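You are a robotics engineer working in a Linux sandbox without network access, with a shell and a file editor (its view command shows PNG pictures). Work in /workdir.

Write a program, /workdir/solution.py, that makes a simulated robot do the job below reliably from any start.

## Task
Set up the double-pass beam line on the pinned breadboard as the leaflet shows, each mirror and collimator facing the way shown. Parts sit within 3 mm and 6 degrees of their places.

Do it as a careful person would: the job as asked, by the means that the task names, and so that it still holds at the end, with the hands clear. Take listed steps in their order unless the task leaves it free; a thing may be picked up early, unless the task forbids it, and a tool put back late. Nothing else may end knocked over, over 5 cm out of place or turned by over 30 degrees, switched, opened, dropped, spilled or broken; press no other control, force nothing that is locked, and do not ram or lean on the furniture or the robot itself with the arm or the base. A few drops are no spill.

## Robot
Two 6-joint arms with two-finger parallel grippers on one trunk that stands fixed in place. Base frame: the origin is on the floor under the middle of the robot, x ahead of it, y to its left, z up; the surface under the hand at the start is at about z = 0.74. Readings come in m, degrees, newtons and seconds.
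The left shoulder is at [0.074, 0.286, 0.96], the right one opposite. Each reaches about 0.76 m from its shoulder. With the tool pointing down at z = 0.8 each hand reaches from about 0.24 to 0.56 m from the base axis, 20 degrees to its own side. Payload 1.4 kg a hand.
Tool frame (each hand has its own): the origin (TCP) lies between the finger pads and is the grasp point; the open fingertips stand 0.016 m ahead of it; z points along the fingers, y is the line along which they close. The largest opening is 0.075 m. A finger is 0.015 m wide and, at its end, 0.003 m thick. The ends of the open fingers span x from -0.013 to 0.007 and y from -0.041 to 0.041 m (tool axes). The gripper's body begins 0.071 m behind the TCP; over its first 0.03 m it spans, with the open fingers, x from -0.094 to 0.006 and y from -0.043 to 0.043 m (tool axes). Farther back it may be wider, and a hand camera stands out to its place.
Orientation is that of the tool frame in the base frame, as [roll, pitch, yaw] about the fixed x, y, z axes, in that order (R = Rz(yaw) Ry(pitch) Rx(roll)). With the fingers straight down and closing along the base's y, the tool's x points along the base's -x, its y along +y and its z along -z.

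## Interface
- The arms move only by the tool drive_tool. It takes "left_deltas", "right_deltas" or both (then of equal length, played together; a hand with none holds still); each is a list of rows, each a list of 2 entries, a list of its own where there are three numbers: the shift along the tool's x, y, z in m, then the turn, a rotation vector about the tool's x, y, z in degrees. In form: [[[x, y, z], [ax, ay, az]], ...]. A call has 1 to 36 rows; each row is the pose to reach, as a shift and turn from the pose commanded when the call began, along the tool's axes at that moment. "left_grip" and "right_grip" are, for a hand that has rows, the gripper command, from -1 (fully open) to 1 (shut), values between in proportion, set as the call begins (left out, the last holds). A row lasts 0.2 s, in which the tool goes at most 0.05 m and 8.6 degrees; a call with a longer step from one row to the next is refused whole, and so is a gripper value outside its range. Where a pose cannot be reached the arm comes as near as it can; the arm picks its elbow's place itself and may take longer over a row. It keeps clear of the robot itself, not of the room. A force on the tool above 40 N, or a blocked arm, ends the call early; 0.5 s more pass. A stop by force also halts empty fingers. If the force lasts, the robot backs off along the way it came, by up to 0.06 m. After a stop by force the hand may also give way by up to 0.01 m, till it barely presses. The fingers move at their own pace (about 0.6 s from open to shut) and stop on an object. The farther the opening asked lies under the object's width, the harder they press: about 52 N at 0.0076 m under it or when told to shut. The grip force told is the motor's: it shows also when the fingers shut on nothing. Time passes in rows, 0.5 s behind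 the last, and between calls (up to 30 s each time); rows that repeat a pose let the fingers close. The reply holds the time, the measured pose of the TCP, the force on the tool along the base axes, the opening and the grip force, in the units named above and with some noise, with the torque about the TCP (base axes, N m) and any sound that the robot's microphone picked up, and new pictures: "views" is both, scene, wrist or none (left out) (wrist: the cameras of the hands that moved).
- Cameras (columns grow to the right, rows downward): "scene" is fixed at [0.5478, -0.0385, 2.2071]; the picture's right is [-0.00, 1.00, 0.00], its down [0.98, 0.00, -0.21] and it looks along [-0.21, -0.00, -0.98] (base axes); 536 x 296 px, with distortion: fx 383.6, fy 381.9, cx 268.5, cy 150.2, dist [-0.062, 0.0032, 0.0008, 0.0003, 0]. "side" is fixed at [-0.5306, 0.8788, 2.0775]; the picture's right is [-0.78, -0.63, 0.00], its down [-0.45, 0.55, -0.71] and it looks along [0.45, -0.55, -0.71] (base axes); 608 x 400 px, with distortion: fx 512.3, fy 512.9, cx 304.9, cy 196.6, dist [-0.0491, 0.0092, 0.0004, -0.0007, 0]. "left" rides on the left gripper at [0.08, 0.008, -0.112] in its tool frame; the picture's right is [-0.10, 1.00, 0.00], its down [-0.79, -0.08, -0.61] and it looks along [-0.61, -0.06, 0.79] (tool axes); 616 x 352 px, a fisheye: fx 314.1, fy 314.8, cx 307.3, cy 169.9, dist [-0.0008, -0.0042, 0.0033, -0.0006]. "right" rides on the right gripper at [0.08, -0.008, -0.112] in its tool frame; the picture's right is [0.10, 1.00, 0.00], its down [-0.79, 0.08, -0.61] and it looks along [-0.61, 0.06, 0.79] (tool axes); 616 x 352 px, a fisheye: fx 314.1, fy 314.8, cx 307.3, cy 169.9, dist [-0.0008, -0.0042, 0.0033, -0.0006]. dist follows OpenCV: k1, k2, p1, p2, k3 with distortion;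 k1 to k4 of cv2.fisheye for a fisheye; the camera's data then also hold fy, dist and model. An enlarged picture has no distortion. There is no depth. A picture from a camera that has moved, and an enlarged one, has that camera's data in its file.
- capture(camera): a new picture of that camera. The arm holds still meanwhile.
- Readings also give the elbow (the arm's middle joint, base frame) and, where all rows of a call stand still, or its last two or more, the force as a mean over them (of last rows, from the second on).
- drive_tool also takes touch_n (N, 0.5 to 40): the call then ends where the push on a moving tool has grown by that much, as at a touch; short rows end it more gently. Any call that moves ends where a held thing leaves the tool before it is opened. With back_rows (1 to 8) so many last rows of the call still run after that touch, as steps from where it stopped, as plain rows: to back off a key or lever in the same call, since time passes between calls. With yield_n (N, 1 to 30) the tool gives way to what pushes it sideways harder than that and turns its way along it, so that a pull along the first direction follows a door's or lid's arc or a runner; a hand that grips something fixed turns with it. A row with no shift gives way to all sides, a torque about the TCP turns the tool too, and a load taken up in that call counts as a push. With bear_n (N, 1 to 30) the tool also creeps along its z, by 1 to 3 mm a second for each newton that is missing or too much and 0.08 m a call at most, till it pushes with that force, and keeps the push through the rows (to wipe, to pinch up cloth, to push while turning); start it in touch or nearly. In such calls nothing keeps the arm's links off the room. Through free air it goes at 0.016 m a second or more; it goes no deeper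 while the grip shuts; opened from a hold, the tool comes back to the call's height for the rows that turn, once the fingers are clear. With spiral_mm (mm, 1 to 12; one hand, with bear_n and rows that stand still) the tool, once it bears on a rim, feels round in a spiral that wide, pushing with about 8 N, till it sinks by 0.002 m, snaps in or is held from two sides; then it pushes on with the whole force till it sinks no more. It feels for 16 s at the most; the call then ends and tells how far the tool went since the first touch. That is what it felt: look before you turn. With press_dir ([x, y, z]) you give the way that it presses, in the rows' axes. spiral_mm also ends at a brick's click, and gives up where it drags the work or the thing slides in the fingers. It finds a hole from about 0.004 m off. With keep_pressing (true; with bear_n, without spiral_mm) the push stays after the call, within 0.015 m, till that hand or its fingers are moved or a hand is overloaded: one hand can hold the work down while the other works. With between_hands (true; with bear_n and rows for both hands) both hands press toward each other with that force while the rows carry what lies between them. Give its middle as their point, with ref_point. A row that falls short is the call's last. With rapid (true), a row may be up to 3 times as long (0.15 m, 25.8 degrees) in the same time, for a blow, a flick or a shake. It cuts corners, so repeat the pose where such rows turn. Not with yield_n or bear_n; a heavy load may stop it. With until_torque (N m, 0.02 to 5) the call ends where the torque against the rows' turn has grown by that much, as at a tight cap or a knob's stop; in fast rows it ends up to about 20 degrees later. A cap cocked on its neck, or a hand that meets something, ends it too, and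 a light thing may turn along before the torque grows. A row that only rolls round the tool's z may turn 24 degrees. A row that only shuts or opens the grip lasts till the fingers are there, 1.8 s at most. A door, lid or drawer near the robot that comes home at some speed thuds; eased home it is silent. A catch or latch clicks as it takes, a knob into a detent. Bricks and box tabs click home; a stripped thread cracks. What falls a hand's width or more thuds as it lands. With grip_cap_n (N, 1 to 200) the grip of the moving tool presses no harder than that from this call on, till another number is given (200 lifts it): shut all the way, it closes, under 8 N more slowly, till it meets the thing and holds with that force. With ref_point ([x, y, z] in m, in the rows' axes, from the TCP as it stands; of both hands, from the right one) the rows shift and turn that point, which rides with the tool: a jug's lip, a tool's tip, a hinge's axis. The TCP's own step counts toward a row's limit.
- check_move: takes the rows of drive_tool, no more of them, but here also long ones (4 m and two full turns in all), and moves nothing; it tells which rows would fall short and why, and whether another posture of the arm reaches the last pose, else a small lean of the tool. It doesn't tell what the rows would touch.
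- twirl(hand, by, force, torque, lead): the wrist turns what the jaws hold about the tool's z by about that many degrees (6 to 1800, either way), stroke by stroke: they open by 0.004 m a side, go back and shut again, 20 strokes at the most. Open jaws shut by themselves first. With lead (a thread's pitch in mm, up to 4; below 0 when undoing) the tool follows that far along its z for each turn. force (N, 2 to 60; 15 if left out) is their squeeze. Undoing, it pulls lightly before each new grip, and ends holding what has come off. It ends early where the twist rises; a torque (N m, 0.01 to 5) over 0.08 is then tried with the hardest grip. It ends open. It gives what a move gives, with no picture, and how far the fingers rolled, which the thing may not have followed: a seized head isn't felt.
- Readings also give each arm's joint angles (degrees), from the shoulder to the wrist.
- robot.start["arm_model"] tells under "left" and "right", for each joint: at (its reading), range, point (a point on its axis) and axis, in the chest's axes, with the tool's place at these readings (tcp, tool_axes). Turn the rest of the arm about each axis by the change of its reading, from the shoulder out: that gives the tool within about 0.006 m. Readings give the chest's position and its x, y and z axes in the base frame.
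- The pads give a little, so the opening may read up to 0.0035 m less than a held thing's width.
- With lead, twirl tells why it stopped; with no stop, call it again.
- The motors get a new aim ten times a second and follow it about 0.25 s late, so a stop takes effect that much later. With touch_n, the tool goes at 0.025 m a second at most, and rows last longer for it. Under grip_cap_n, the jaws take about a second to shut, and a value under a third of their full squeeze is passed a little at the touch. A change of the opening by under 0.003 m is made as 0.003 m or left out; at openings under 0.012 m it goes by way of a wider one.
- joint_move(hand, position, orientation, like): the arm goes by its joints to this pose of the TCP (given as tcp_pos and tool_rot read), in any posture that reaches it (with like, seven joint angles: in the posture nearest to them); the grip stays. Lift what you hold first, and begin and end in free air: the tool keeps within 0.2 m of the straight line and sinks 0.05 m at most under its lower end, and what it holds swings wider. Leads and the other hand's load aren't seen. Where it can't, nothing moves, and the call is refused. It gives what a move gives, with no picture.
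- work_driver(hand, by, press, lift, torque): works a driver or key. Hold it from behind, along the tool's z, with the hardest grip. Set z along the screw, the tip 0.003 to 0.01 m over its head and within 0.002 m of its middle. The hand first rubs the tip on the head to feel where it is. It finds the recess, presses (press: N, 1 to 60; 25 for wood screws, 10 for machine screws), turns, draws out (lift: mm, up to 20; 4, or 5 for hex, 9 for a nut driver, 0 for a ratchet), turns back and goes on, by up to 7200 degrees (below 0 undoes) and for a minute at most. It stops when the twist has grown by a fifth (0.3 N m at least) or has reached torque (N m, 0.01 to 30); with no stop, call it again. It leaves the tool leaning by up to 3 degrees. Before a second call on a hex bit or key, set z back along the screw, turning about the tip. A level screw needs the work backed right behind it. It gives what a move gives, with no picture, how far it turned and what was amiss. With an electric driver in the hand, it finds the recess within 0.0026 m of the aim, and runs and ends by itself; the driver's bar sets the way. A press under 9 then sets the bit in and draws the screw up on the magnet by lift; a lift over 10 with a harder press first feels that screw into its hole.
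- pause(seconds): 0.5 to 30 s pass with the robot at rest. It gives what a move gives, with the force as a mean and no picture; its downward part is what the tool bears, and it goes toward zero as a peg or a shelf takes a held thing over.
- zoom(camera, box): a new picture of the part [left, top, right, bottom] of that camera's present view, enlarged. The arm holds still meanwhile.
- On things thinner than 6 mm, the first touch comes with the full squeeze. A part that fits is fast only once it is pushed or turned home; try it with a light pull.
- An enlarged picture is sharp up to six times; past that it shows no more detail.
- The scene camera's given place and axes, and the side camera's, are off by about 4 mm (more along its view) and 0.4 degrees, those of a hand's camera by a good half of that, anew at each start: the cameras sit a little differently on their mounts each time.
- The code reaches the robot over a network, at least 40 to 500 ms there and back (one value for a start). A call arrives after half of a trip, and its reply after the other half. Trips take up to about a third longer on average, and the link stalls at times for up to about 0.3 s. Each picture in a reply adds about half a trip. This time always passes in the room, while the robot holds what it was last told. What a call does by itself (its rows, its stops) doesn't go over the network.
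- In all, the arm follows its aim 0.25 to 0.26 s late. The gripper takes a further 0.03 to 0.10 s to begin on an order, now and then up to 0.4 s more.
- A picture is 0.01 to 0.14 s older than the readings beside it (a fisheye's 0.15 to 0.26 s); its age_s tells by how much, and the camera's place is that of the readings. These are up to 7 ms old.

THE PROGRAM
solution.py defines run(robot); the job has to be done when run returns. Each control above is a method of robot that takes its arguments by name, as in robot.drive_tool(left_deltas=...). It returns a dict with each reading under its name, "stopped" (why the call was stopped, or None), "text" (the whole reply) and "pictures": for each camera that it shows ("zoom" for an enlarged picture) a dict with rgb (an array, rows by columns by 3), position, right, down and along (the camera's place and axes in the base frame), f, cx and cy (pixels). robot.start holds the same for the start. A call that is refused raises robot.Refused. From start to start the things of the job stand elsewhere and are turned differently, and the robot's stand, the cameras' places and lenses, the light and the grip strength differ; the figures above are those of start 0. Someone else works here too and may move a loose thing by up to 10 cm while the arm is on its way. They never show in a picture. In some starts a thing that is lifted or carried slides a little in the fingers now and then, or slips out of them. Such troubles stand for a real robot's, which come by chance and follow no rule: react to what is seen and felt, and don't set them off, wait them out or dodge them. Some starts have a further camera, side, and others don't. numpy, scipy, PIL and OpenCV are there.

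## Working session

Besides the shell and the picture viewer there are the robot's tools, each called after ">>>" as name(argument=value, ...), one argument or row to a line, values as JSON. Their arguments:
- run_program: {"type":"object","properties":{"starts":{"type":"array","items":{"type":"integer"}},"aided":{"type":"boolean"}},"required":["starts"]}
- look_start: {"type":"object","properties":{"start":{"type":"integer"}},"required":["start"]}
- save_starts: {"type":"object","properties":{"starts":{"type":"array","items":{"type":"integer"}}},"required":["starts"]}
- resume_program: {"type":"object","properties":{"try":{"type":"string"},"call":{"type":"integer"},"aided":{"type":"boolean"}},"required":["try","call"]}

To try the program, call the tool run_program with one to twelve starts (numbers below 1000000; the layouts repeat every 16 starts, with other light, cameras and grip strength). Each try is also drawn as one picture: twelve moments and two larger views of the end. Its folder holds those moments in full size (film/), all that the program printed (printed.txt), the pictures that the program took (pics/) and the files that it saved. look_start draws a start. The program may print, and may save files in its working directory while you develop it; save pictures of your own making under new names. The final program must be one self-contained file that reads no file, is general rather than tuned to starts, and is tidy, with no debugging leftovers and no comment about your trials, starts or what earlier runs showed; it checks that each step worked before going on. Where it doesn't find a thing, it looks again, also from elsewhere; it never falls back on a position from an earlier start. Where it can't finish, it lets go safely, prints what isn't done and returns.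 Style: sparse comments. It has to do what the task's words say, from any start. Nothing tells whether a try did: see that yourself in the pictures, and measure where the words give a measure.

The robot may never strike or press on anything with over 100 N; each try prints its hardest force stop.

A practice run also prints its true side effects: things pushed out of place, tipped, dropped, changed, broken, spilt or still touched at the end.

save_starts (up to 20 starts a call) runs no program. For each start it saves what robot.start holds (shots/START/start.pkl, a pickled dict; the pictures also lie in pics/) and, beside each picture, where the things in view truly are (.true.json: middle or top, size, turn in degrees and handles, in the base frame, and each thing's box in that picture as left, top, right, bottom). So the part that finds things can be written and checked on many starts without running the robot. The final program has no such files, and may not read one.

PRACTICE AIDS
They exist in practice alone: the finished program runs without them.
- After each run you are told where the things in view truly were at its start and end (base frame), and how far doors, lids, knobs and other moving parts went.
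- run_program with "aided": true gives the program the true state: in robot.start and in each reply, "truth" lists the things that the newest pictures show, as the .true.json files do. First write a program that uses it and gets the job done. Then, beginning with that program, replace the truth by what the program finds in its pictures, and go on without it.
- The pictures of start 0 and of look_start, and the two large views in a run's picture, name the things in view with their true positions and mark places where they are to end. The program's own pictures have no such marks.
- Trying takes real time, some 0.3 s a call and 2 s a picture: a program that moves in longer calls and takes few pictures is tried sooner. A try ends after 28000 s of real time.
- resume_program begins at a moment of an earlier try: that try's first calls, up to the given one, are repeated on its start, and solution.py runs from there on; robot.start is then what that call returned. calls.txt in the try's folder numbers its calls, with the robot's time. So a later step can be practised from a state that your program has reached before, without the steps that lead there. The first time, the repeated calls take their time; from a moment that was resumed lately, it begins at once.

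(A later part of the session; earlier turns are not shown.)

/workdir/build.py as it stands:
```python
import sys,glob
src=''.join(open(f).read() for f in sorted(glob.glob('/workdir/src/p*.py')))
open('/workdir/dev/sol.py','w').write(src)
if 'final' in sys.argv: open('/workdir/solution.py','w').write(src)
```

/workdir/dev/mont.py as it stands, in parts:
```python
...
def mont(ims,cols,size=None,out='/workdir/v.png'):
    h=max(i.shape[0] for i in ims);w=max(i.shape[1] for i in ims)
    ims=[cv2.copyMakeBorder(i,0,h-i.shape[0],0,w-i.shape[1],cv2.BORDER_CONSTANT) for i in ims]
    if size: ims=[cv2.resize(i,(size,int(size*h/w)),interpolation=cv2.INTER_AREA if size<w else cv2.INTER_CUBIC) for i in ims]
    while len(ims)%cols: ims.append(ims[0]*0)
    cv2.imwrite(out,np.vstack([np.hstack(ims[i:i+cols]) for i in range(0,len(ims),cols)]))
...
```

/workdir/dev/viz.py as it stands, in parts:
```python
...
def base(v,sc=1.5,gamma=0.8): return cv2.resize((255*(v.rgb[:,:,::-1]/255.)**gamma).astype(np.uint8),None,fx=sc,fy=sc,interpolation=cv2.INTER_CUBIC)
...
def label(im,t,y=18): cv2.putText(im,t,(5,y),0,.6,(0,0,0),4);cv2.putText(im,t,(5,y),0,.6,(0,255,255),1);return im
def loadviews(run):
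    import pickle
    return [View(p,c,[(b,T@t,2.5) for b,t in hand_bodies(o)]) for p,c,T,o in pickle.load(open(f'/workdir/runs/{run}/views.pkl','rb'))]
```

```bash
cd /workdir && cat src/p4_vision.py src/p5_plan.py src/p6_job.py
```

```text
# ---------------------------------------------------------------- seeing

class View:
    def __init__(self, picture, camera, hand):
        self.rgb, self.f, self.middle = picture['rgb'], picture['f'], np.array([picture['cx'], picture['cy']])
        self.camera, self.hand = camera, hand
        self.size = np.array(self.rgb.shape[1::-1])
        self.image = cv2.GaussianBlur(np.sqrt(self.rgb.astype(np.float32) / 255 + 0.02), (0, 0), 0.8)

    @property
    def eye(self):
        return self.camera[:3, 3]

    def pixels(self, P):
        C = apply(inv(self.camera), P)
        return self.middle + self.f * C[..., :2] / np.maximum(C[..., 2:], 1)

    def scale(self, point):
        return self.f / max(apply(inv(self.camera), point)[2], 30)

    def shows(self, P, covers=(), border=5):
        u = self.pixels(P)
        inside = ((u > border) & (u < self.size - 1 - border)).all(1)
        inside[inside] = ~hidden(P[inside], self.eye, list(covers) + self.hand)
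        return inside

    def sample(self, u, image=None):
        u = np.asarray(u, np.float32)
        return cv2.remap(self.image if image is None else image, u[..., 0], u[..., 1], cv2.INTER_LINEAR,
                         borderMode=cv2.BORDER_REPLICATE)

    def edges_of(self, body, T, covers=()):
        P, D, kind = body.seen_edges(apply(inv(T), self.eye))
        keep = self.shows(apply(T, P), covers)
        return P[keep], D[keep], kind[keep]

    def edge_offsets(self, T, edges, reach):
        """How far the picture's edges lie from a body's, how clear they are, and the slopes by its pose."""
        P, D, kind = edges
        u = self.pixels(apply(T, P))
        along = unit(self.pixels(apply(T, P + 0.1 * D)) - u)
        across = np.c_[-along[:, 1], along[:, 0]]
        reach = int(np.ceil(reach)) + 1
        line = u[:, None] + np.arange(-reach - 4, reach + 5)[:, None] * across[:, None]
        profile = sum(self.sample(line + k * along[:, None]) for k in (-2, 0, 2)) / 3
        step = norm(profile[:, 5:-3] - profile[:, 3:-5]) / 2
        red = profile[..., 0]
        if reach > 9:
            red = np.where(kind[:, None] == Body.RED_LINE, red - profile[..., 1], red)
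        ridge = np.maximum(red[:, 4:-4] - np.maximum(red[:, :-8], red[:, 8:]), 0) + 0.3 * (
            red[:, 4:-4] - (red[:, 3:-5] + red[:, 5:-3]) / 2)
        response = np.where(kind[:, None] >= Body.LINE, np.where(ridge > 0.015, ridge / 2.5, 0), step)
        inner, offsets = response[:, 1:-1], np.arange(1 - reach, reach)
        merit = (np.minimum(inner, 0.03) + 0.15 * inner) * np.exp(-(offsets / reach) ** 2)
        merit *= (inner >= response[:, :-2]) & (inner >= response[:, 2:]) & (inner > 0.004)
        rows, best = np.arange(len(u)), merit.argmax(1)
        low, peak, high = (response[rows, best + k] for k in range(3))
        offset = offsets[best] + np.clip(0.5 * (low - high) / np.minimum(low - 2 * peak + high, -1e-9), -0.5, 0.5)
        weight = np.minimum(peak / 0.03, 1) * (merit[rows, best] > 0)
        seen = inv(self.camera) @ T
        C = apply(seen, P)
        slope = np.c_[across, -(across * C[:, :2]).sum(1) / C[:, 2]] * (self.f / C[:, 2:]) @ seen[:3, :3]
        return offset, weight, np.c_[slope, np.cross(P, slope) * RAD]


class Fit:
    """The pose of a body that best explains the edges in a view."""

    def __init__(self, view, body, start, doubt, reaches, covers=(), expected=None):
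        self.T, self.score, self.count, self.cov = start, 0.0, 0, doubt
        expected, prior = start if expected is None else expected, inv(doubt)
        for k, reach in enumerate(reaches):
            if k % 3 == 0:
                edges = view.edges_of(body, self.T, covers)
            used = edges if reach < 9 else [column[edges[2] != Body.LINE] for column in edges]
            if len(used[0]) < 12:
                self.score = 0.0
                return
            offset, weight, J = view.edge_offsets(self.T, used, reach)
            trust = np.where(used[2] == Body.CREASE, 0.4, 1.0)
            x, strayed = np.zeros(6), untwist(inv(expected) @ self.T)
            for _ in range(4):
                w = trust * weight / (1 + ((offset - J @ x) / max(0.6, 0.3 * reach)) ** 2) ** 2 / max(1, reach / 2) ** 2
                information = J.T @ (J * w[:, None])
                x = np.linalg.solve(information + prior, J.T @ (w * offset) - prior @ strayed)
            self.T = self.T @ twist(x)
            self.cov = inv(information + spread(100, 100, 100, 30, 30, 30) ** 0 * np.eye(6) * 1e-4)
            self.support = np.sqrt(weight) * np.exp(-0.5 * ((offset - J @ x) / 0.9) ** 2)
            self.score, self.count, self.kinds = np.average(self.support, weights=trust), len(offset), used[2]


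def narrowing(reach):
    reaches = [2, 2]
    while reaches[0] < reach:
        reaches.insert(0, reaches[0] * 1.4)
    return reaches


def board_guesses(view, span):
    """Poses within span of the origin where a dark plate with red lines shows."""
    cell, half = 3.0, np.array([105, 219])
    axes = [np.arange(-n, n + 1) * cell for n in ((half + span) // cell).astype(int)]
    P = np.stack([*np.meshgrid(*axes, indexing='ij'), np.zeros((len(axes[0]), len(axes[1])))], -1)
    valid = view.shows(P.reshape(-1, 3)).reshape(P.shape[:2])
    colour = view.sample(view.pixels(P))
    dark = np.clip((0.8 - colour.mean(2) / np.percentile(view.image, 80)) / 0.08, -1, 1) * valid
    redness = view.image[..., 0] - view.image[..., 1]
    redness = cv2.dilate(cv2.morphologyEx(redness, cv2.MORPH_TOPHAT, np.ones((7, 7))), np.ones((5, 5)))
    red = np.clip(view.sample(view.pixels(P), redness) / 0.05 - 0.4, 0, 1) * (dark > 0)
    x, y = np.meshgrid(*[np.arange(-n, n + 1) * cell for n in half // cell], indexing='ij')
    found = []
    for yaw in range(-12, 13, 3) if span > 100 else (-3, 0, 3):
        u, v, _ = np.moveaxis(apply(turn('z', -yaw), np.stack([x, y, 0 * x], -1)), -1, 0)
        outside = np.maximum(abs(u) - 79, abs(v) - 194)
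        plate = np.where(outside < 0, 0.4 + 0.6 * (outside > -20), -1.0 * (outside < 20))
        beam = sum(np.exp(-(np.maximum(abs(u - (a[0] + b[0]) / 2) - abs(a[0] - b[0]) / 2, 0) ** 2 + np.maximum(
            abs(v - (a[1] + b[1]) / 2) - abs(a[1] - b[1]) / 2, 0) ** 2) / 50) for a, b in BEAM)
        match = sum(cv2.matchTemplate(a.astype(np.float32), b.astype(np.float32), cv2.TM_CCORR)
                    for a, b in ((dark, plate), (red, 6 * beam)))
        i, j = np.unravel_index(match.argmax(), match.shape)
        centre = (np.array([i, j]) - (np.array(match.shape) - 1) / 2) * cell
        found.append((match[i, j], shift(*centre) @ turn('z', yaw)))
    return [T for _, T in sorted(found, key=lambda f: -f[0])[:2]]


def fit_board(view, doubt, covers=(), span=0):
    """The board's fit in a view, or None."""
    sure = np.sqrt(doubt.diagonal()[:3].sum())
    starts = [(np.eye(4), min(3 * sure + 2, 20))] if sure < 6 and not span else []
    best = None
    for attempt in range(2):
        for start, reach in starts:
            fit = Fit(view, BOARD, start, doubt, narrowing(reach * view.scale(start[:3, 3])), covers)
            lines = fit.kinds == Body.LINE if fit.score else np.zeros(0, bool)
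            if lines.sum() > 25 and fit.support[lines].mean() > 0.5 and (not best or fit.score > best.score):
                best = fit
        if best or attempt:
            return best
        starts = [(T, reach) for T in board_guesses(view, span or 50) for reach in (8, 18)]


# ---------------------------------------------------------------- planning

CRUISE = 75.0


class Bench:
    """What is known to stand where, and which moves that leaves free."""

    def __init__(self, arms):
        self.arms, self.parts, self.rack = arms, [], []
        self.leaflet = (leaflet_stand(600), shift(150, 0, TABLE))

    def seated(self, station):
        return next((part for part in self.parts if part.station == station), None)

    def bodies(self, *skipped):
        return [(part.kind.body, part.T) for part in self.parts if part not in skipped] + [
            (RACK_POSTS, T) for T in self.rack]

    def covers(self, *skipped):
        return [(body, T, 1.5) for body, T in self.bodies(*skipped)]

    def gap(self, arm, poses, points):
        """How far points carried at these tool poses stay from the furniture and the robot's own stand."""
        P = apply_each(poses, points)
        stand, where = self.leaflet
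        gaps = [FIXTURES.distance(P), stand.distance(apply(inv(where), P)) - 5, apply(inv(arm.stand), P)[..., 0] - 140]
        return np.min(gaps, 0).min(-1)

    def hover(self, T, load=np.zeros((0, 3))):
        """How far to rise from a tool pose before moving sideways."""
        return max(CRUISE - apply(T, np.vstack([hand_points(40), load]))[:, 2].min(), 20)

    def spare(self, arm, part, where, k):
        """How much wider than the part the hand can open at a grasp; 0 if it does not fit there."""
        grasps, widths, _ = part.kind.grasps
        T = where @ grasps[k]
        if arm.room(arm.above(arm.solve(T)[0], self.hover(T) + 15)) < 3:
            return 0
        others = [apply(pose_, body.skin) for body, pose_ in self.bodies(part) if norm(pose_[:3, 3] - T[:3, 3]) < 220]
        clouds = [(apply(inv(T), np.vstack(others + [np.zeros((0, 3))])), 3.5),
                  (apply(inv(grasps[k]), part.kind.body.skin), 1.5)]
        down = -300 * T[2, :3]
        for spare in (16, 12, 8):
            opening = round(widths[k] + spare)
            hand = hand_bodies(opening) + [(CAMERA, np.eye(4))]
            if self.gap(arm, T[None], hand_points(opening))[0] > 1.5 and not any(
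                    body.blocks(P - at[:3, 3], P - at[:3, 3] + down, margin).any()
                    for body, at in hand for P, margin in clouds):
                return spare
        return 0

    def strain(self, arm, poses):
        """A cost for working at tool poses; infinite out of reach."""
        room = arm.solve(poses)[1]
        lean = np.arcsin(-poses[..., 2, 0]) / RAD
        cost = ((lean - 10) / 40) ** 2 + 3 * np.maximum(1 - room / 28, 0) ** 2
        return np.where((room > 6) & (poses[..., 2, 2] < -0.45), cost, np.inf)

    def cheapest(self, part, options, tries=60):
        """The best of options (cost, arm, grasp, places) whose hand fits at all its places."""
        best, known = None, {}
        for cost, arm, k, places in sorted(options, key=lambda o: o[0])[:tries]:
            if best and cost >= best[0]:
                break
            for where in places:
                key = (arm, k, where.tobytes())
                if key not in known:
                    known[key] = self.spare(arm, part, where, k)
                cost += {16: 0, 12: 0.2, 8: 0.8, 0: np.inf}[known[key]]
                if np.isinf(cost):
                    break
            if cost < (best[0] if best else np.inf):
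                best = (cost, arm, k, places[-1])
        return best

    def direct(self, part, start, goals):
        """The best single carry: cost, arm, grasp, goal."""
        grasps, _, prices = part.kind.grasps
        options = []
        for arm, goal in product(self.arms, goals):
            cost = prices + 0.5 * self.strain(arm, start @ grasps) + self.strain(arm, goal @ grasps)
            options += [(cost[k], arm, k, (start, goal)) for k in np.flatnonzero(np.isfinite(cost))]
        return self.cheapest(part, options)

    def free_spots(self, part):
        """Upright poses on the open bench, with a cost for being near other things."""
        spots = np.array(list(product(range(-200, 131, 15), range(-310, 341, 15), [TABLE])), float)
        gap = np.minimum(np.maximum(abs(spots[:, 0]) - 79, abs(spots[:, 1]) - 194),
                         self.leaflet[0].distance(apply(inv(self.leaflet[1]), spots)) - 30)
        for body, T in self.bodies(part):
            gap = np.minimum(gap, norm((spots - apply(T, body.centre))[:, :2]) - (45 if body is RACK_POSTS else 25))
        order = np.argsort(-gap)
        spots = thin_out(np.c_[spots, gap][order][gap[order] > 42] * (1, 1, 0, 1e-3), 55)
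        yaws = turn('z', np.arange(0, 180 if part.kind.twofold else 360, 22.5))
        return (np.array([shift(x, y, TABLE) @ R for x, y, _, _ in spots for R in yaws]).reshape(-1, 4, 4),
                np.repeat(np.maximum(65 - spots[:, 3] * 1e3, 0) / 40, len(yaws)))

    def usable(self, part, places):
        """For each arm, the costs of all grasps at the best of these places."""
        grasps, _, prices = part.kind.grasps
        costs = {}
        for arm in self.arms:
            cost = np.array([self.strain(arm, where @ grasps) for where in places])
            for i, k in np.argwhere(np.isfinite(cost)):
                cost[i, k] += {16: 0, 12: 0.2, 8: 0.8, 0: np.inf}[self.spare(arm, part, places[i], k)]
            costs[arm] = cost.min(0) + prices
        return costs

    def by_way_of(self, part, goals):
        """The first of two or more carries, to a spot on the bench from which the goal is easier."""
        grasps = part.kind.grasps[0]
        spots, crowding = self.free_spots(part)
        if not len(spots):
            return None
        onward = np.full(len(spots), 20.0)
        for arm, cost in self.usable(part, goals).items():
            k = np.flatnonzero(np.isfinite(cost))
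            if len(k):
                onward = np.minimum(onward, (cost[k] + self.strain(arm, spots[:, None] @ grasps[k])).min(1))
        way = norm(spots[:, :2, 3] - part.T[:2, 3]) + norm(spots[:, :2, 3] - goals[0][:2, 3])
        options = []
        for arm, cost in self.usable(part, [part.T]).items():
            for k in np.flatnonzero(np.isfinite(cost)):
                total = cost[k] + 0.5 * self.strain(arm, spots @ grasps[k]) + onward + crowding + way / 600
                options += [(total[i], arm, k, (spots[i],)) for i in np.argsort(total)[:25] if np.isfinite(total[i])]
        return self.cheapest(part, options, 200)

    def goals(self, station):
        name, T = STATIONS[station]
        return [T, T @ turn('z', 180)] if KINDS[name].twofold else [T]


# ---------------------------------------------------------------- the job

class Job:
    def __init__(self, robot):
        self.robot = robot
        stand = shift(-500, 0, -750)
        self.arms = [Arm(robot, name, stand) for name in ('right', 'left')]
        self.active = None

    def rest_angles(self, arm):
        return backward(arm.side, shift(250, 500 * arm.side, 980) @ tool_down(40 * arm.side))[0]

    def use(self, arm):
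        if self.active not in (None, arm):
            self.active.travel(self.rest_angles(self.active))
        self.active = arm

    def viewpoint(self, arm, target, distance, yaw, lean, roll=0):
        """Joint angles from which the target shows just ahead of the fingers, or None."""
        T = tool_down(yaw, lean, roll)
        ray = (T @ arm.eye)[:3, :3] @ unit(np.array([0, -0.25, 1]))
        T[:3, 3] = np.asarray(target) - distance * ray - (T @ arm.eye)[:3, 3]
        q, room = arm.solve(T)
        corners = apply(T, hand_corners(75))
        safe = corners[:, 2].min() > 95 and corners[:, 0].max() < 170 and T[2, 3] < 300
        return q if safe and room > 20 else None

    def sight_board(self, arm, span=0):
        view = arm.look(352 if span else 280)
        fit = fit_board(view, arm.board_doubt(), span=span)
        if fit and span:
            for each in self.arms:
                each.stand = inv(shift(*fit.T[:2, 3]) @ turn('z', heading(fit.T))) @ each.stand
        if fit:
            arm.learn(inv(view.camera) @ fit.T, fit.cov)
        return fit

    def find_board(self):
        for arm in self.arms:
            arm.jump(self.rest_angles(arm))
        for x, y in [(0, 0), (-80, -100), (-80, 100), (80, -100), (80, 100), (-150, 0)]:
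            arm = self.arms[y > 0]
            self.use(arm)
            T = shift(-150 + x, y, 260) @ tool_down(0, 35) if 0 else None
            for lean in (45, 55, 35, 65):
                q = self.viewpoint(arm, (x, y, 0), 400, 0, lean)
                if q is not None:
                    arm.travel(q, opening=0)
                    if self.sight_board(arm, span=260):
                        return
                    break
        raise Trouble('the breadboard was not found')

    def calibrate(self, arm):
        """Looks at the board from many postures, first from afar."""
        self.use(arm)
        rng = np.random.default_rng(0)
        options = []
        for _ in range(500):
            target = (rng.uniform(-20, 20), rng.uniform(-120, 120), 0)
            distance, yaw = rng.uniform(220, 380), rng.uniform(-100, 100)
            q = self.viewpoint(arm, target, distance, yaw, rng.uniform(-5, 50), rng.uniform(-20, 20))
            if q is not None:
                options.append((q, distance - 2 * abs(yaw)))
        options = np.array([q for q, ease in sorted(options, key=lambda o: -o[1])])
        chosen = [0]
        for _ in range(24):
            arm.travel(options[chosen[-1]], opening=0)
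            self.sight_board(arm)
            if len(arm.sightings) >= 12:
                return
            gaps = norm((options[:, None] - options[chosen]) * (1.5, 1.5, 1, 1, 1.5, 0.6)).min(1)
            chosen.append(int(gaps[:len(options) * len(chosen) // 4].argmax()))
        raise Trouble(f'the {arm.name} arm does not see the breadboard well enough')
```

```bash
cd /workdir && cat solution.py dev/rec.py dev/viz.py dev/truth.py dev/mont.py dev/t6.py dev/t5.py; ls shots/0 shots/0/pics runs/010_start0 runs/010_start0/film
```

```text
import sys; sys.path.insert(0,'/workdir/dev')
from rec import *
import sol
from sol import *
def run(robot):
    r=Rec(robot);j=Job(r);log=open('log.txt','w');t=time.time()
    sb=j.sight_board
    def sight(arm,span=0):
        f=sb(arm,span);print(r.n,arm.name,arm.q,(untwist(f.T),round(f.score,2),f.count) if f else None,file=log,flush=True);return f
    j.sight_board=sight
    j.find_board()
    V=[]
    for arm in j.arms:
        j.calibrate(arm);print(arm.cal,'\n',np.sqrt(arm.cal_cov.diagonal()),'\n',arm.board_errors(arm.cal,arm.sightings).std(0),inv(arm.stand)[:3,3],file=log)
        for y in ((-300,-160,-20) if arm.side<0 else (60,200,340)):
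            for x in (-180,-30,130):
                qs=[j.viewpoint(arm,(x,y,0),d,yaw,l) for d in (330,370) for l in (25,35,15,45,55,65) for yaw in (0,-30*arm.side)]
                qs=[q for q in qs if q is not None]
                if not qs: print('no view',x,y,file=log);continue
                arm.travel(qs[0],opening=0);v=arm.look(280);V.append((dict(rgb=v.rgb,f=v.f,cx=v.middle[0],cy=v.middle[1]),v.camera,arm.tool(),arm.opening))
    pickle.dump(V,open('views.pkl','wb'));pickle.dump([(a.cal,a.cal_cov,a.stand,a.mount,a.sightings) for a in j.arms],open('cal.pkl','wb'))
    print('time',time.time()-t,r.t,file=log)
import pickle,time,sys,traceback,numpy as np
np.set_printoptions(precision=2,suppress=True,linewidth=200)
class Rec:
    def __init__(s,r): s.r=r;s.start=r.start;s.Refused=r.Refused;s.f=open('calls.pkl','wb');pickle.dump(r.start,s.f);s.n=0;s.truth=r.start.get('truth');s.t=0
    def __getattr__(s,name):
        def call(**kw):
            t=time.time()
            try: out=getattr(s.r,name)(**kw)
            except s.Refused as e:
                pickle.dump((name,kw,('refused',str(e))),s.f);raise
            s.t+=time.time()-t
            s.n+=1;pickle.dump((name,kw,out),s.f);s.f.flush()
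            if out.get('truth'): s.truth=out['truth']
            return out
        return call
class Refused(Exception): pass
class Replay:
    Refused=Refused
    def __init__(s,run): s.f=open(f'/workdir/runs/{run}/calls.pkl','rb');s.start=pickle.load(s.f);s.n=0;s.truth=s.start.get('truth')
    def __getattr__(s,name):
        def call(**kw):
            n,k,out=pickle.load(s.f);s.n+=1;s.kw=k
            assert n==name,(s.n,n,name)
            if isinstance(out,tuple): raise Refused(out[1])
            if out.get('truth'): s.truth=out['truth']
            return out
        return call
import cv2,numpy as np,sol
from sol import *
from mont import mont
def base(v,sc=1.5,gamma=0.8): return cv2.resize((255*(v.rgb[:,:,::-1]/255.)**gamma).astype(np.uint8),None,fx=sc,fy=sc,interpolation=cv2.INTER_CUBIC)
def dots(im,v,U,cols,r=7):
    sc=im.shape[1]/v.size[0]
    for (x,y),c in zip(U,cols):
        if abs(x)<3000 and abs(y)<3000: cv2.circle(im,(int((x+.5)*sc*8-4),int((y+.5)*sc*8-4)),r,c,-1,cv2.LINE_AA,3)
    return im
def drawfit(im,v,body,T,covers=(),r=7):
    E=v.edges_of(body,T,covers)
    if len(E[0])==0: return im
    o,w,J=v.edge_offsets(T,E,2);s=np.sqrt(w)*np.exp(-.5*(o/.9)**2)
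    return dots(im,v,v.pixels(apply(T,E[0])),[(0,255,0) if k>.5 else (255,0,255) for k in s],r)
def label(im,t,y=18): cv2.putText(im,t,(5,y),0,.6,(0,0,0),4);cv2.putText(im,t,(5,y),0,.6,(0,255,255),1);return im
def loadviews(run):
    import pickle
    return [View(p,c,[(b,T@t,2.5) for b,t in hand_bodies(o)]) for p,c,T,o in pickle.load(open(f'/workdir/runs/{run}/views.pkl','rb'))]
import pickle,json,glob,numpy as np
def layout(s):
    d={}
    for f in glob.glob(f'/workdir/shots/{s}/pics/*.true.json'):
        j=json.load(open(f));j=j if isinstance(j,list) else j.get('things',j)
        for t in j: d[(t['name'],tuple(t['centre']))]=t
    return list(d.values())
OFF={'input collimator':-4,'output collimator':-4,'end mirror':2,'folding mirror':-4.5}
def board(T):
    l=[t for t in T if t['name']=='framed lens'][0]['centre'];return np.array([l[0]*1000-36,l[1]*1000+266,750])
def parts(T,b=None):
    b=board(T) if b is None else b;out=[]
    for t in T:
        a=np.radians(t['yaw']);c=np.array(t['centre'])*1000-b;o=OFF.get(t['name'],0)
        out.append((t['name'],c[0]-o*np.cos(a),c[1]-o*np.sin(a),t['yaw']))
    return out
if __name__=='__main__':
    import cv2
    im=np.full((700,1000,3),255,np.uint8);A=[];gaps=[]
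    cv2.rectangle(im,(500-194,350-79),(500+194,350+79),(0,0,0))
    for s in range(16):
        T=layout(s);P=[p for p in parts(T) if 'plate' not in p[0] and 'lens' not in p[0]];print(s,len(P),board(T),end='; ')
        X=np.array([p[1:3] for p in P]);D=np.linalg.norm(X[:,None]-X,axis=2)+np.eye(len(X))*1e3;gaps.append(D.min())
        for n,x,y,a in P:
            A.append((x,y));cv2.polylines(im,[cv2.boxPoints(((500-y,350-x),(54,24),-a)).astype(int)],True,(200,100,0))
    A=np.array(A);print(A.min(0),A.max(0),np.round(gaps));cv2.imwrite('../v.png',im)
import sys,cv2,numpy as np,glob
def mont(ims,cols,size=None,out='/workdir/v.png'):
    h=max(i.shape[0] for i in ims);w=max(i.shape[1] for i in ims)
    ims=[cv2.copyMakeBorder(i,0,h-i.shape[0],0,w-i.shape[1],cv2.BORDER_CONSTANT) for i in ims]
    if size: ims=[cv2.resize(i,(size,int(size*h/w)),interpolation=cv2.INTER_AREA if size<w else cv2.INTER_CUBIC) for i in ims]
    while len(ims)%cols: ims.append(ims[0]*0)
    cv2.imwrite(out,np.vstack([np.hstack(ims[i:i+cols]) for i in range(0,len(ims),cols)]))
if __name__=='__main__':
    cols=int(sys.argv[1]);size=int(sys.argv[2]);mont([cv2.imread(f) for f in sys.argv[3:]],cols,size)
import pickle,time,truth,sys
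from sol import *
np.set_printoptions(precision=1,suppress=True,linewidth=170)
NAME={'shutter block':'shutter','splitter block':'splitter','iris mount':'iris','slotted holder':'holder','half-wave plate':'red frame','framed lens':'blue frame','quarter-wave plate':'yellow frame'}
def world(s):
    class R: start=pickle.load(open(f'../shots/{s}/start.pkl','rb'))
    T=truth.layout(s);b=truth.board(T);arms=[Arm(R,n,shift(*-b)) for n in('right','left')];w=Bench(arms)
    for n,x,y,a in truth.parts(T)+[('green frame',-36,-314,-90)]:
        n=NAME.get(n,n);w.parts.append(Part(n,shift(x,y,RACK_FLOOR if 'frame' in n else TABLE)@turn('z',a)))
        if 'frame' in n:w.rack.append(w.parts[-1].T)
    w.leaflet=(leaflet_stand(210),shift(185,-20,TABLE));return w,b
def desc(w,part,o):
    c,arm,k,goal=o;G=part.kind.grasps;T=goal@G[0][k]
    return f"{arm.name[0]} c{c:.1f} lean{np.degrees(np.arcsin(-T[2,0])):.0f} w{G[1][k]:.0f} room{arm.solve(part.T@G[0][k])[1]:.0f}/{arm.solve(T)[1]:.0f}"
if __name__=='__main__':
  t=time.time()
  for n,k in KINDS.items(): G=k.grasps;print(n,len(G[0]),[(round(np.degrees(np.arcsin(-T[2,0]))),int(w),apply(T,(0,0,16)).round().astype(int).tolist(),round(float(c),1)) for T,w,c in zip(*G) if T[2,2]<-.5 and round(np.degrees(np.arcsin(-T[2,0])))in(0,36)][:4]) if 'frame' not in n or 'red' in n else 0
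  print(time.time()-t)
  for s in map(int,sys.argv[1:]):
    w,b=world(s);t=time.time();n=0;out=[]
    for group in (range(9),range(9,13),range(13,17)):
        todo=list(group)
        while todo:
            O=[(w.direct(p,p.T,w.goals(k)),p,k) for k in todo for p in w.parts if p.name==STATIONS[k][0] and p.station is None];D=[o for o in O if o[0]]
            n+=1
            if D:
                o,p,k=min(D,key=lambda o:o[0][0])
                if o[0]>4: out.append(f'{p.name}>{k} '+desc(w,p,o))
                p.T=o[3];p.station=k;todo.remove(k);continue
            for _,p,k in O:
                o=w.by_way_of(p,w.goals(k))
                if o: out.append(f'VIA {p.name} '+desc(w,p,o));p.T=o[3];break
            else: out.append('STUCK '+str([(p.name,k,(p.T[:2,3]+b[:2]).round().tolist(),round(heading(p.T))) for _,p,k in O]));break
            if n>40: out.append('LOOP');break
    print(s,b[:2],n,'carries',round(time.time()-t),'s','; '.join(out),flush=True)
from rec import *
from viz import *
V=loadviews('010_start6')
def tri(obs):
    A=np.zeros((3,3));b=np.zeros(3)
    for i,u in obs:
        v=V[i];d=v.camera[:3,:3]@unit(np.r_[(np.array(u)-v.middle)/v.f,1]);M=np.eye(3)-np.outer(d,d);A+=M;b+=M@v.eye
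    return np.linalg.solve(A,b)
a=tri([(6,(171,436)),(7,(147,384)),(9,(154,464)),(12,(40,457))]);b=tri([(6,(536,455)),(7,(603,415)),(9,(523,434))]);print(a,b,norm(a-b))
r=Replay('010_start6');j=Job(r);W=[];lk=Arm.look
def look(s,*a,**k):
    v=lk(s,*a,**k);W.append((v,s,s.read.copy(),s.strain.copy()));return v
Arm.look=look
j.find_board();j.calibrate(j.arms[0]);arm=j.arms[0]
for v,s,rd,st in W:
    if s is arm:
        T=arm.tool(rd+arm.cal[12:18]*st);v.camera=T@arm.eye;v.hand=[(bb,T@t,3) for bb,t in hand_bodies(0)];V.append(v)
yaw=np.degrees(np.arctan2(*(b-a)[:2]*(-1,1)));L=shift(*(a+b)/2)@turn('z',yaw);print(yaw)
y,z=np.meshgrid(np.arange(240,-240,-.5),np.arange(340,-20,-.5))
def warp(t):
    P=apply(L@turn('y',t),np.stack([0*y,y,z],-1));out=[]
    for v in V:
        m=v.shows(P[::4,::4].reshape(-1,3)).reshape(P[::4,::4].shape[:2])
        if m.mean()>.15: im=v.sample(v.pixels(P));m=cv2.resize(m.astype(np.uint8),y.shape[::-1],interpolation=0)>0;out.append(np.where(m[...,None],im/np.percentile(im[m],90),np.nan))
    return np.array(out)
import warnings;warnings.simplefilter('ignore')
sc={t:np.nanmean(np.nanstd(warp(t)[:,300:660,100:860],0)) for t in (16,19,22,25,28,31)};print(sc)
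im=(np.nan_to_num(np.nanmedian(warp(min(sc,key=sc.get)),0))**2*235).clip(0,255).astype(np.uint8)[:,:,::-1].copy()
for k in range(-200,201,50): cv2.line(im,((240-k)*2,0),((240-k)*2,720),(0,200,0));cv2.putText(im,str(k),((240-k)*2,712),0,.5,(0,0,255))
for k in range(0,340,50): cv2.line(im,(0,(340-k)*2),(960,(340-k)*2),(0,200,0));cv2.putText(im,str(k),(0,(340-k)*2),0,.5,(0,0,255))
cv2.imwrite('../v.png',cv2.resize(im,None,fx=1.5,fy=1.5,interpolation=cv2.INTER_CUBIC))
runs/010_start0:
cal.pkl
calls.pkl
calls.txt
film
film.png
log.txt
pics
printed.txt
solution.py
views.pkl

runs/010_start0/film:
00_0s.png
01_18s.png
02_41s.png
03_58s.png
04_75s.png
05_90s.png
06_113s.png
07_129s.png
08_146s.png
09_166s.png
10_199s.png
11_211s.png

shots/0:
pics
start.pkl

shots/0/pics:
000_left.json
000_left.png
000_left.true.json
000_right.json
000_right.png
000_right.true.json
000_scene.json
000_scene.png
000_scene.true.json
000_side.json
000_side.png
000_side.true.json
```

View /workdir/start0/pics/000_side.png

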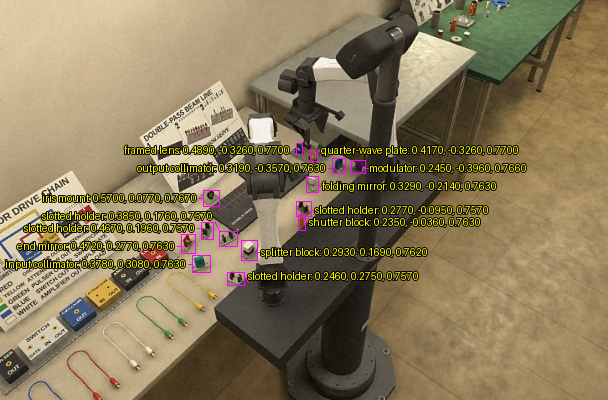

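```bash
cd /workdir/dev && python3 ../build.py && cat > t7.py <<'E'
from rec import *
from viz import *
V=loadviews('010_start6')
mont([label(base(v,1),str(i)) for i,v in enumerate(V)],6,330)
E
python3 t7.py; cat ../runs/010_start6/log.txt; ls ../runs/00[2-6]*/pics | head -80
```

```text
4 right [ 68.4    9.57 122.28  25.62 131.56  60.85] None
6 right [ 79.52 -14.1  145.68  36.64 134.52  75.35] None
9 left [ 79.32 -13.55 145.13  36.09 134.43  75.46] None
12 right [ 44.33  -0.19 136.82   6.09 119.89  34.63] (array([108.31, -69.62,  -7.49,  -2.2 ,   0.25,  -0.99]), np.float64(0.63), 1152)
14 right [ 44.08  15.95 120.98  13.53 125.3   41.1 ] (array([ 1.26, -0.43,  0.8 ,  0.01,  0.08,  0.07]), np.float64(0.61), 970)
16 right [ 9.15 31.19 88.6  34.97 76.82  3.9 ] (array([-3.64,  5.34, -8.5 , -0.98,  0.73, -0.17]), np.float64(0.57), 982)
18 right [ 46.87  49.75  49.89  62.81 117.72  80.8 ] (array([-4.78, -2.77,  0.96, -0.01,  0.31,  0.22]), np.float64(0.79), 1007)
20 right [-15.22  48.85  62.11  66.34  47.61 -88.43] (array([ 2.55, -2.29, -2.85,  0.16,  0.95,  0.38]), np.float64(0.76), 865)
22 right [ 16.99  53.17  53.2   59.29  95.3  -78.13] (array([ 0.85, -2.17, -3.05, -0.29, -0.09, -0.22]), np.float64(0.87), 497)
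25 right [ 22.08  30.78  83.13  47.21 103.44  77.86] (array([ 4.77, -3.77,  0.34,  0.08, -0.11, -0.15]), np.float64(0.81), 616)
27 right [ 6.51 53.86 47.64 65.08 78.12 27.92] (array([ 1.07, -1.04,  0.22,  0.21,  0.24, -0.01]), np.float64(0.88), 707)
29 right [ 32.89  48.98  56.23  57.85 109.21  -3.99] (array([ 0.62, -1.18,  0.17,  0.07,  0.03, -0.06]), np.float64(0.9), 779)
31 right [  7.42  13.95 118.53  10.65  70.04 -37.35] (array([ 1.56, -0.4 , -0.05, -0.1 ,  0.18, -0.18]), np.float64(0.66), 1035)
33 right [  7.27  40.    76.63  41.42  56.56 -64.04] (array([-0.67,  0.43,  0.64, -0.07,  0.11,  0.09]), np.float64(0.84), 719)
35 right [ 22.24  18.32  97.12  40.78 103.57  -4.21] (array([ 1.98, -0.76, -0.04, -0.07,  0.01, -0.02]), np.float64(0.84), 999)
[ -0.76   0.51  -1.53  -0.38  -2.01   0.     0.     0.03   0.08   0.36   0.45   0.31  -0.21   0.02   0.02  -0.05  -0.04  -0.06  -3.07  -0.83  -4.05  -0.19   0.13   0.19  -4.98 -11.53   0.03  -0.33
  -0.48  -0.59] 
 [ 1.72  0.35  0.45  0.21  0.07  0.25  0.01  0.02  0.09  0.17  0.29  0.37  0.09  0.05  0.05  0.05  0.06  0.07  0.59  0.56  0.48  0.05  0.15  0.19  7.07 16.4   2.4   0.09  0.16  1.72] 
 [1.11 0.91 0.36 0.09 0.26 0.1 ] [608.31 -69.62 750.  ]
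56 left [ 56.04  33.1   94.72  17.81 121.34  39.64] (array([-0.56, 15.91, -3.62,  2.79,  0.37,  0.39]), np.float64(0.76), 949)
58 left [28.89 33.57 87.34 24.28 80.34 16.48] (array([-0.79,  0.23, -0.92,  0.11, -0.5 , -0.09]), np.float64(0.71), 945)
60 left [26.99 46.16 51.39 62.16 82.1  -1.39] (array([ 0.54,  1.76, -1.98,  0.07,  0.18, -0.05]), np.float64(0.83), 929)
62 left [  9.66  26.73 100.85  20.59  60.11 -18.98] (array([ 1.32, -0.32,  3.18, -0.15, -0.12,  0.12]), np.float64(0.64), 1150)
64 left [ 28.51  47.98  51.55  61.03  94.36 101.09] (array([-1.54,  3.25, -0.85, -0.03, -0.  , -0.02]), np.float64(0.88), 456)
66 left [ 13.51  44.72  62.8   48.91  63.29 -59.32] (array([ 0.19,  0.29,  0.44, -0.01,  0.06, -0.11]), np.float64(0.81), 763)
68 left [ 38.03  20.07 106.69  18.49 109.99   6.74] (array([ 2.47,  1.61,  0.06, -0.01,  0.02,  0.21]), np.float64(0.76), 983)
70 left [46.61 39.16 70.17 37.42 97.73 25.67] (array([-0.73, -0.11, -0.43, -0.03,  0.11, -0.08]), np.float64(0.87), 758)
72 left [ 20.5   26.58  94.38  26.41  84.27 -35.85] (array([ 0.84, -0.73,  0.25,  0.04, -0.07,  0.04]), np.float64(0.73), 1032)
74 left [ 39.36  52.9   46.76  56.3  102.07  -5.09] (array([-0.02,  0.09,  0.16,  0.08, -0.05, -0.02]), np.float64(0.87), 881)
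76 left [ 52.16  43.34  72.6   35.41 120.82  59.52] (array([ 0.02, -0.45,  0.58, -0.11, -0.04, -0.08]), np.float64(0.81), 1022)
78 left [ 35.25  28.56 101.03   7.63  85.31 -16.41] (array([ 0.62, -0.34, -1.28, -0.03,  0.16,  0.01]), np.float64(0.8), 838)
[ 0.44  0.22 -0.66 -0.35 -1.    1.92  0.    0.03  0.07  0.41  0.49  0.28 -0.26 -0.06 -0.01  0.01 -0.03 -0.1  -0.05  1.4  -1.9  -0.04 -0.02 -0.04  4.95 -1.66  1.35 -0.14 -0.81 -0.73] 
 [ 1.68  0.45  0.5   0.23  0.08  0.26  0.01  0.02  0.09  0.2   0.27  0.37  0.06  0.05  0.05  0.05  0.05  0.05  0.59  0.7   0.66  0.06  0.15  0.2  10.81 16.14  2.71  0.12  0.15  1.68] 
 [0.54 0.43 0.43 0.04 0.06 0.07] [608.31 -69.62 750.  ]
time 197.4808967113495 190.51801419258118
../runs/002_start1/pics:
000_left.json
000_left.png
000_right.json
000_right.png
000_scene.json
000_scene.png
000_side.json
000_side.png

../runs/003_start6/pics:
000_left.json
000_left.png
000_right.json
000_right.png
000_scene.json
000_scene.png
000_side.json
000_side.png
001_zoom.json
001_zoom.png

../runs/004_start6/pics:
000_left.json
000_left.png
000_right.json
000_right.png
000_scene.json
000_scene.png
000_side.json
000_side.png
001_zoom.json
001_zoom.png
002_zoom.json
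002_zoom.png
003_zoom.json
003_zoom.png
004_zoom.json
004_zoom.png
005_zoom.json
005_zoom.png
006_zoom.json
006_zoom.png
007_zoom.json
007_zoom.png
008_zoom.json
008_zoom.png
009_zoom.json
009_zoom.png

../runs/005_start0/pics:
000_left.json
000_left.png
000_right.json
000_right.png
000_scene.json
000_scene.png
000_side.json
000_side.png
006_zoom.json
006_zoom.png
007_zoom.json
007_zoom.png
008_zoom.json
008_zoom.png
011_zoom.json
011_zoom.png
012_zoom.json
012_zoom.png
013_zoom.json
013_zoom.png
015_zoom.json
015_zoom.png
017_zoom.json
017_zoom.png
020_zoom.json
020_zoom.png
022_zoom.json
022_zoom.png
023_zoom.json
```

View /workdir/v.png

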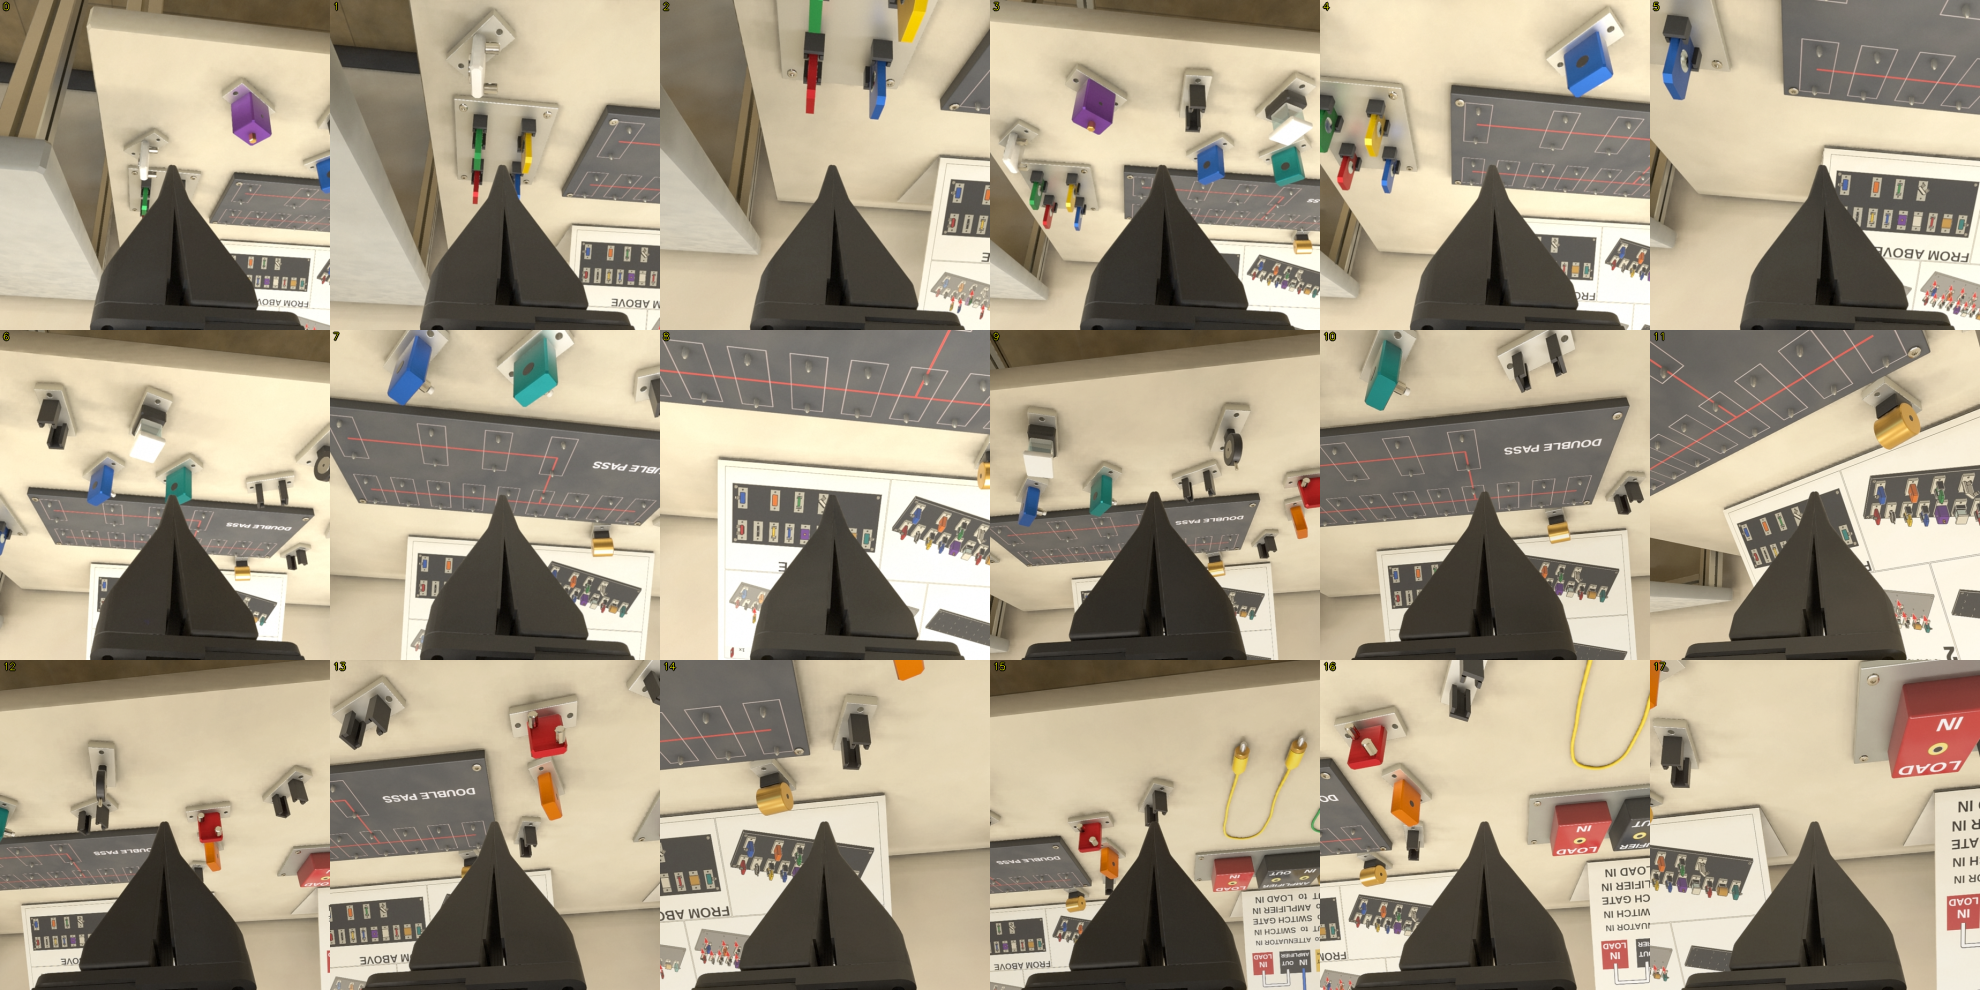

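```bash
cd /workdir && cat runs/004_start6/calls.txt | cut -c1-150; python3 dev/mont.py 3 600 runs/004_start6/pics/00[1-6]_zoom.png; for s in 0 1 2 3 4 5 6 7 8 9 10 11 12 13 14 15; do python3 -c "
import json;j=json.load(open('shots/$s/pics/000_scene.json'));print($s,{k:v for k,v in j.items() if k in('position','along','f','fx','width','height','size')})"; done
```

```text
1 0.2 s zoom
2 0.8 s zoom
3 1.3 s zoom
4 1.8 s zoom
5 2.3 s zoom
6 2.8 s zoom
7 3.4 s zoom
8 3.9 s zoom
9 4.4 s zoom
0 {'position': [0.5478, -0.0385, 2.2071], 'along': [-0.2083, -0.0004, -0.9781], 'f': 383.6}
1 {'position': [0.7137, 0.063, 1.7252], 'along': [-0.3503, 0.0024, -0.9366], 'f': 313.3}
2 {'position': [0.2285, -0.1185, 1.8477], 'along': [0.13, 0.1239, -0.9837], 'f': 241.7}
3 {'position': [0.5433, -0.2872, 2.0776], 'along': [-0.1773, 0.1579, -0.9714], 'f': 377.4}
4 {'position': [0.7177, 0.0106, 1.7475], 'along': [-0.3108, -0.0886, -0.9463], 'f': 299.5}
5 {'position': [0.2445, 0.2217, 1.7841], 'along': [0.1116, -0.2254, -0.9679], 'f': 253.0}
6 {'position': [0.3182, 0.2279, 1.7593], 'along': [0.1321, -0.2721, -0.9532], 'f': 341.2}
7 {'position': [0.6613, -0.0129, 1.7237], 'along': [-0.343, -0.1021, -0.9338], 'f': 311.1}
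8 {'position': [0.3626, -0.2355, 1.7916], 'along': [0.1319, 0.3294, -0.9349], 'f': 312.4}
9 {'position': [0.1541, 0.1768, 2.1363], 'along': [0.2323, -0.2094, -0.9498], 'f': 378.5}
10 {'position': [0.4651, -0.1265, 2.1369], 'along': [-0.0808, 0.1158, -0.99], 'f': 383.6}
11 {'position': [0.1485, -0.2779, 1.8142], 'along': [0.2492, 0.3516, -0.9024], 'f': 351.1}
12 {'position': [0.5921, 0.1198, 1.7632], 'along': [-0.2486, -0.1966, -0.9484], 'f': 295.2}
13 {'position': [0.2466, 0.1372, 1.8097], 'along': [0.1143, -0.1817, -0.9767], 'f': 254.3}
14 {'position': [0.0648, -0.4384, 2.101], 'along': [0.2192, 0.2925, -0.9308], 'f': 383.6}
15 {'position': [0.2203, -0.2081, 1.8222], 'along': [0.1732, 0.271, -0.9469], 'f': 319.7}
```

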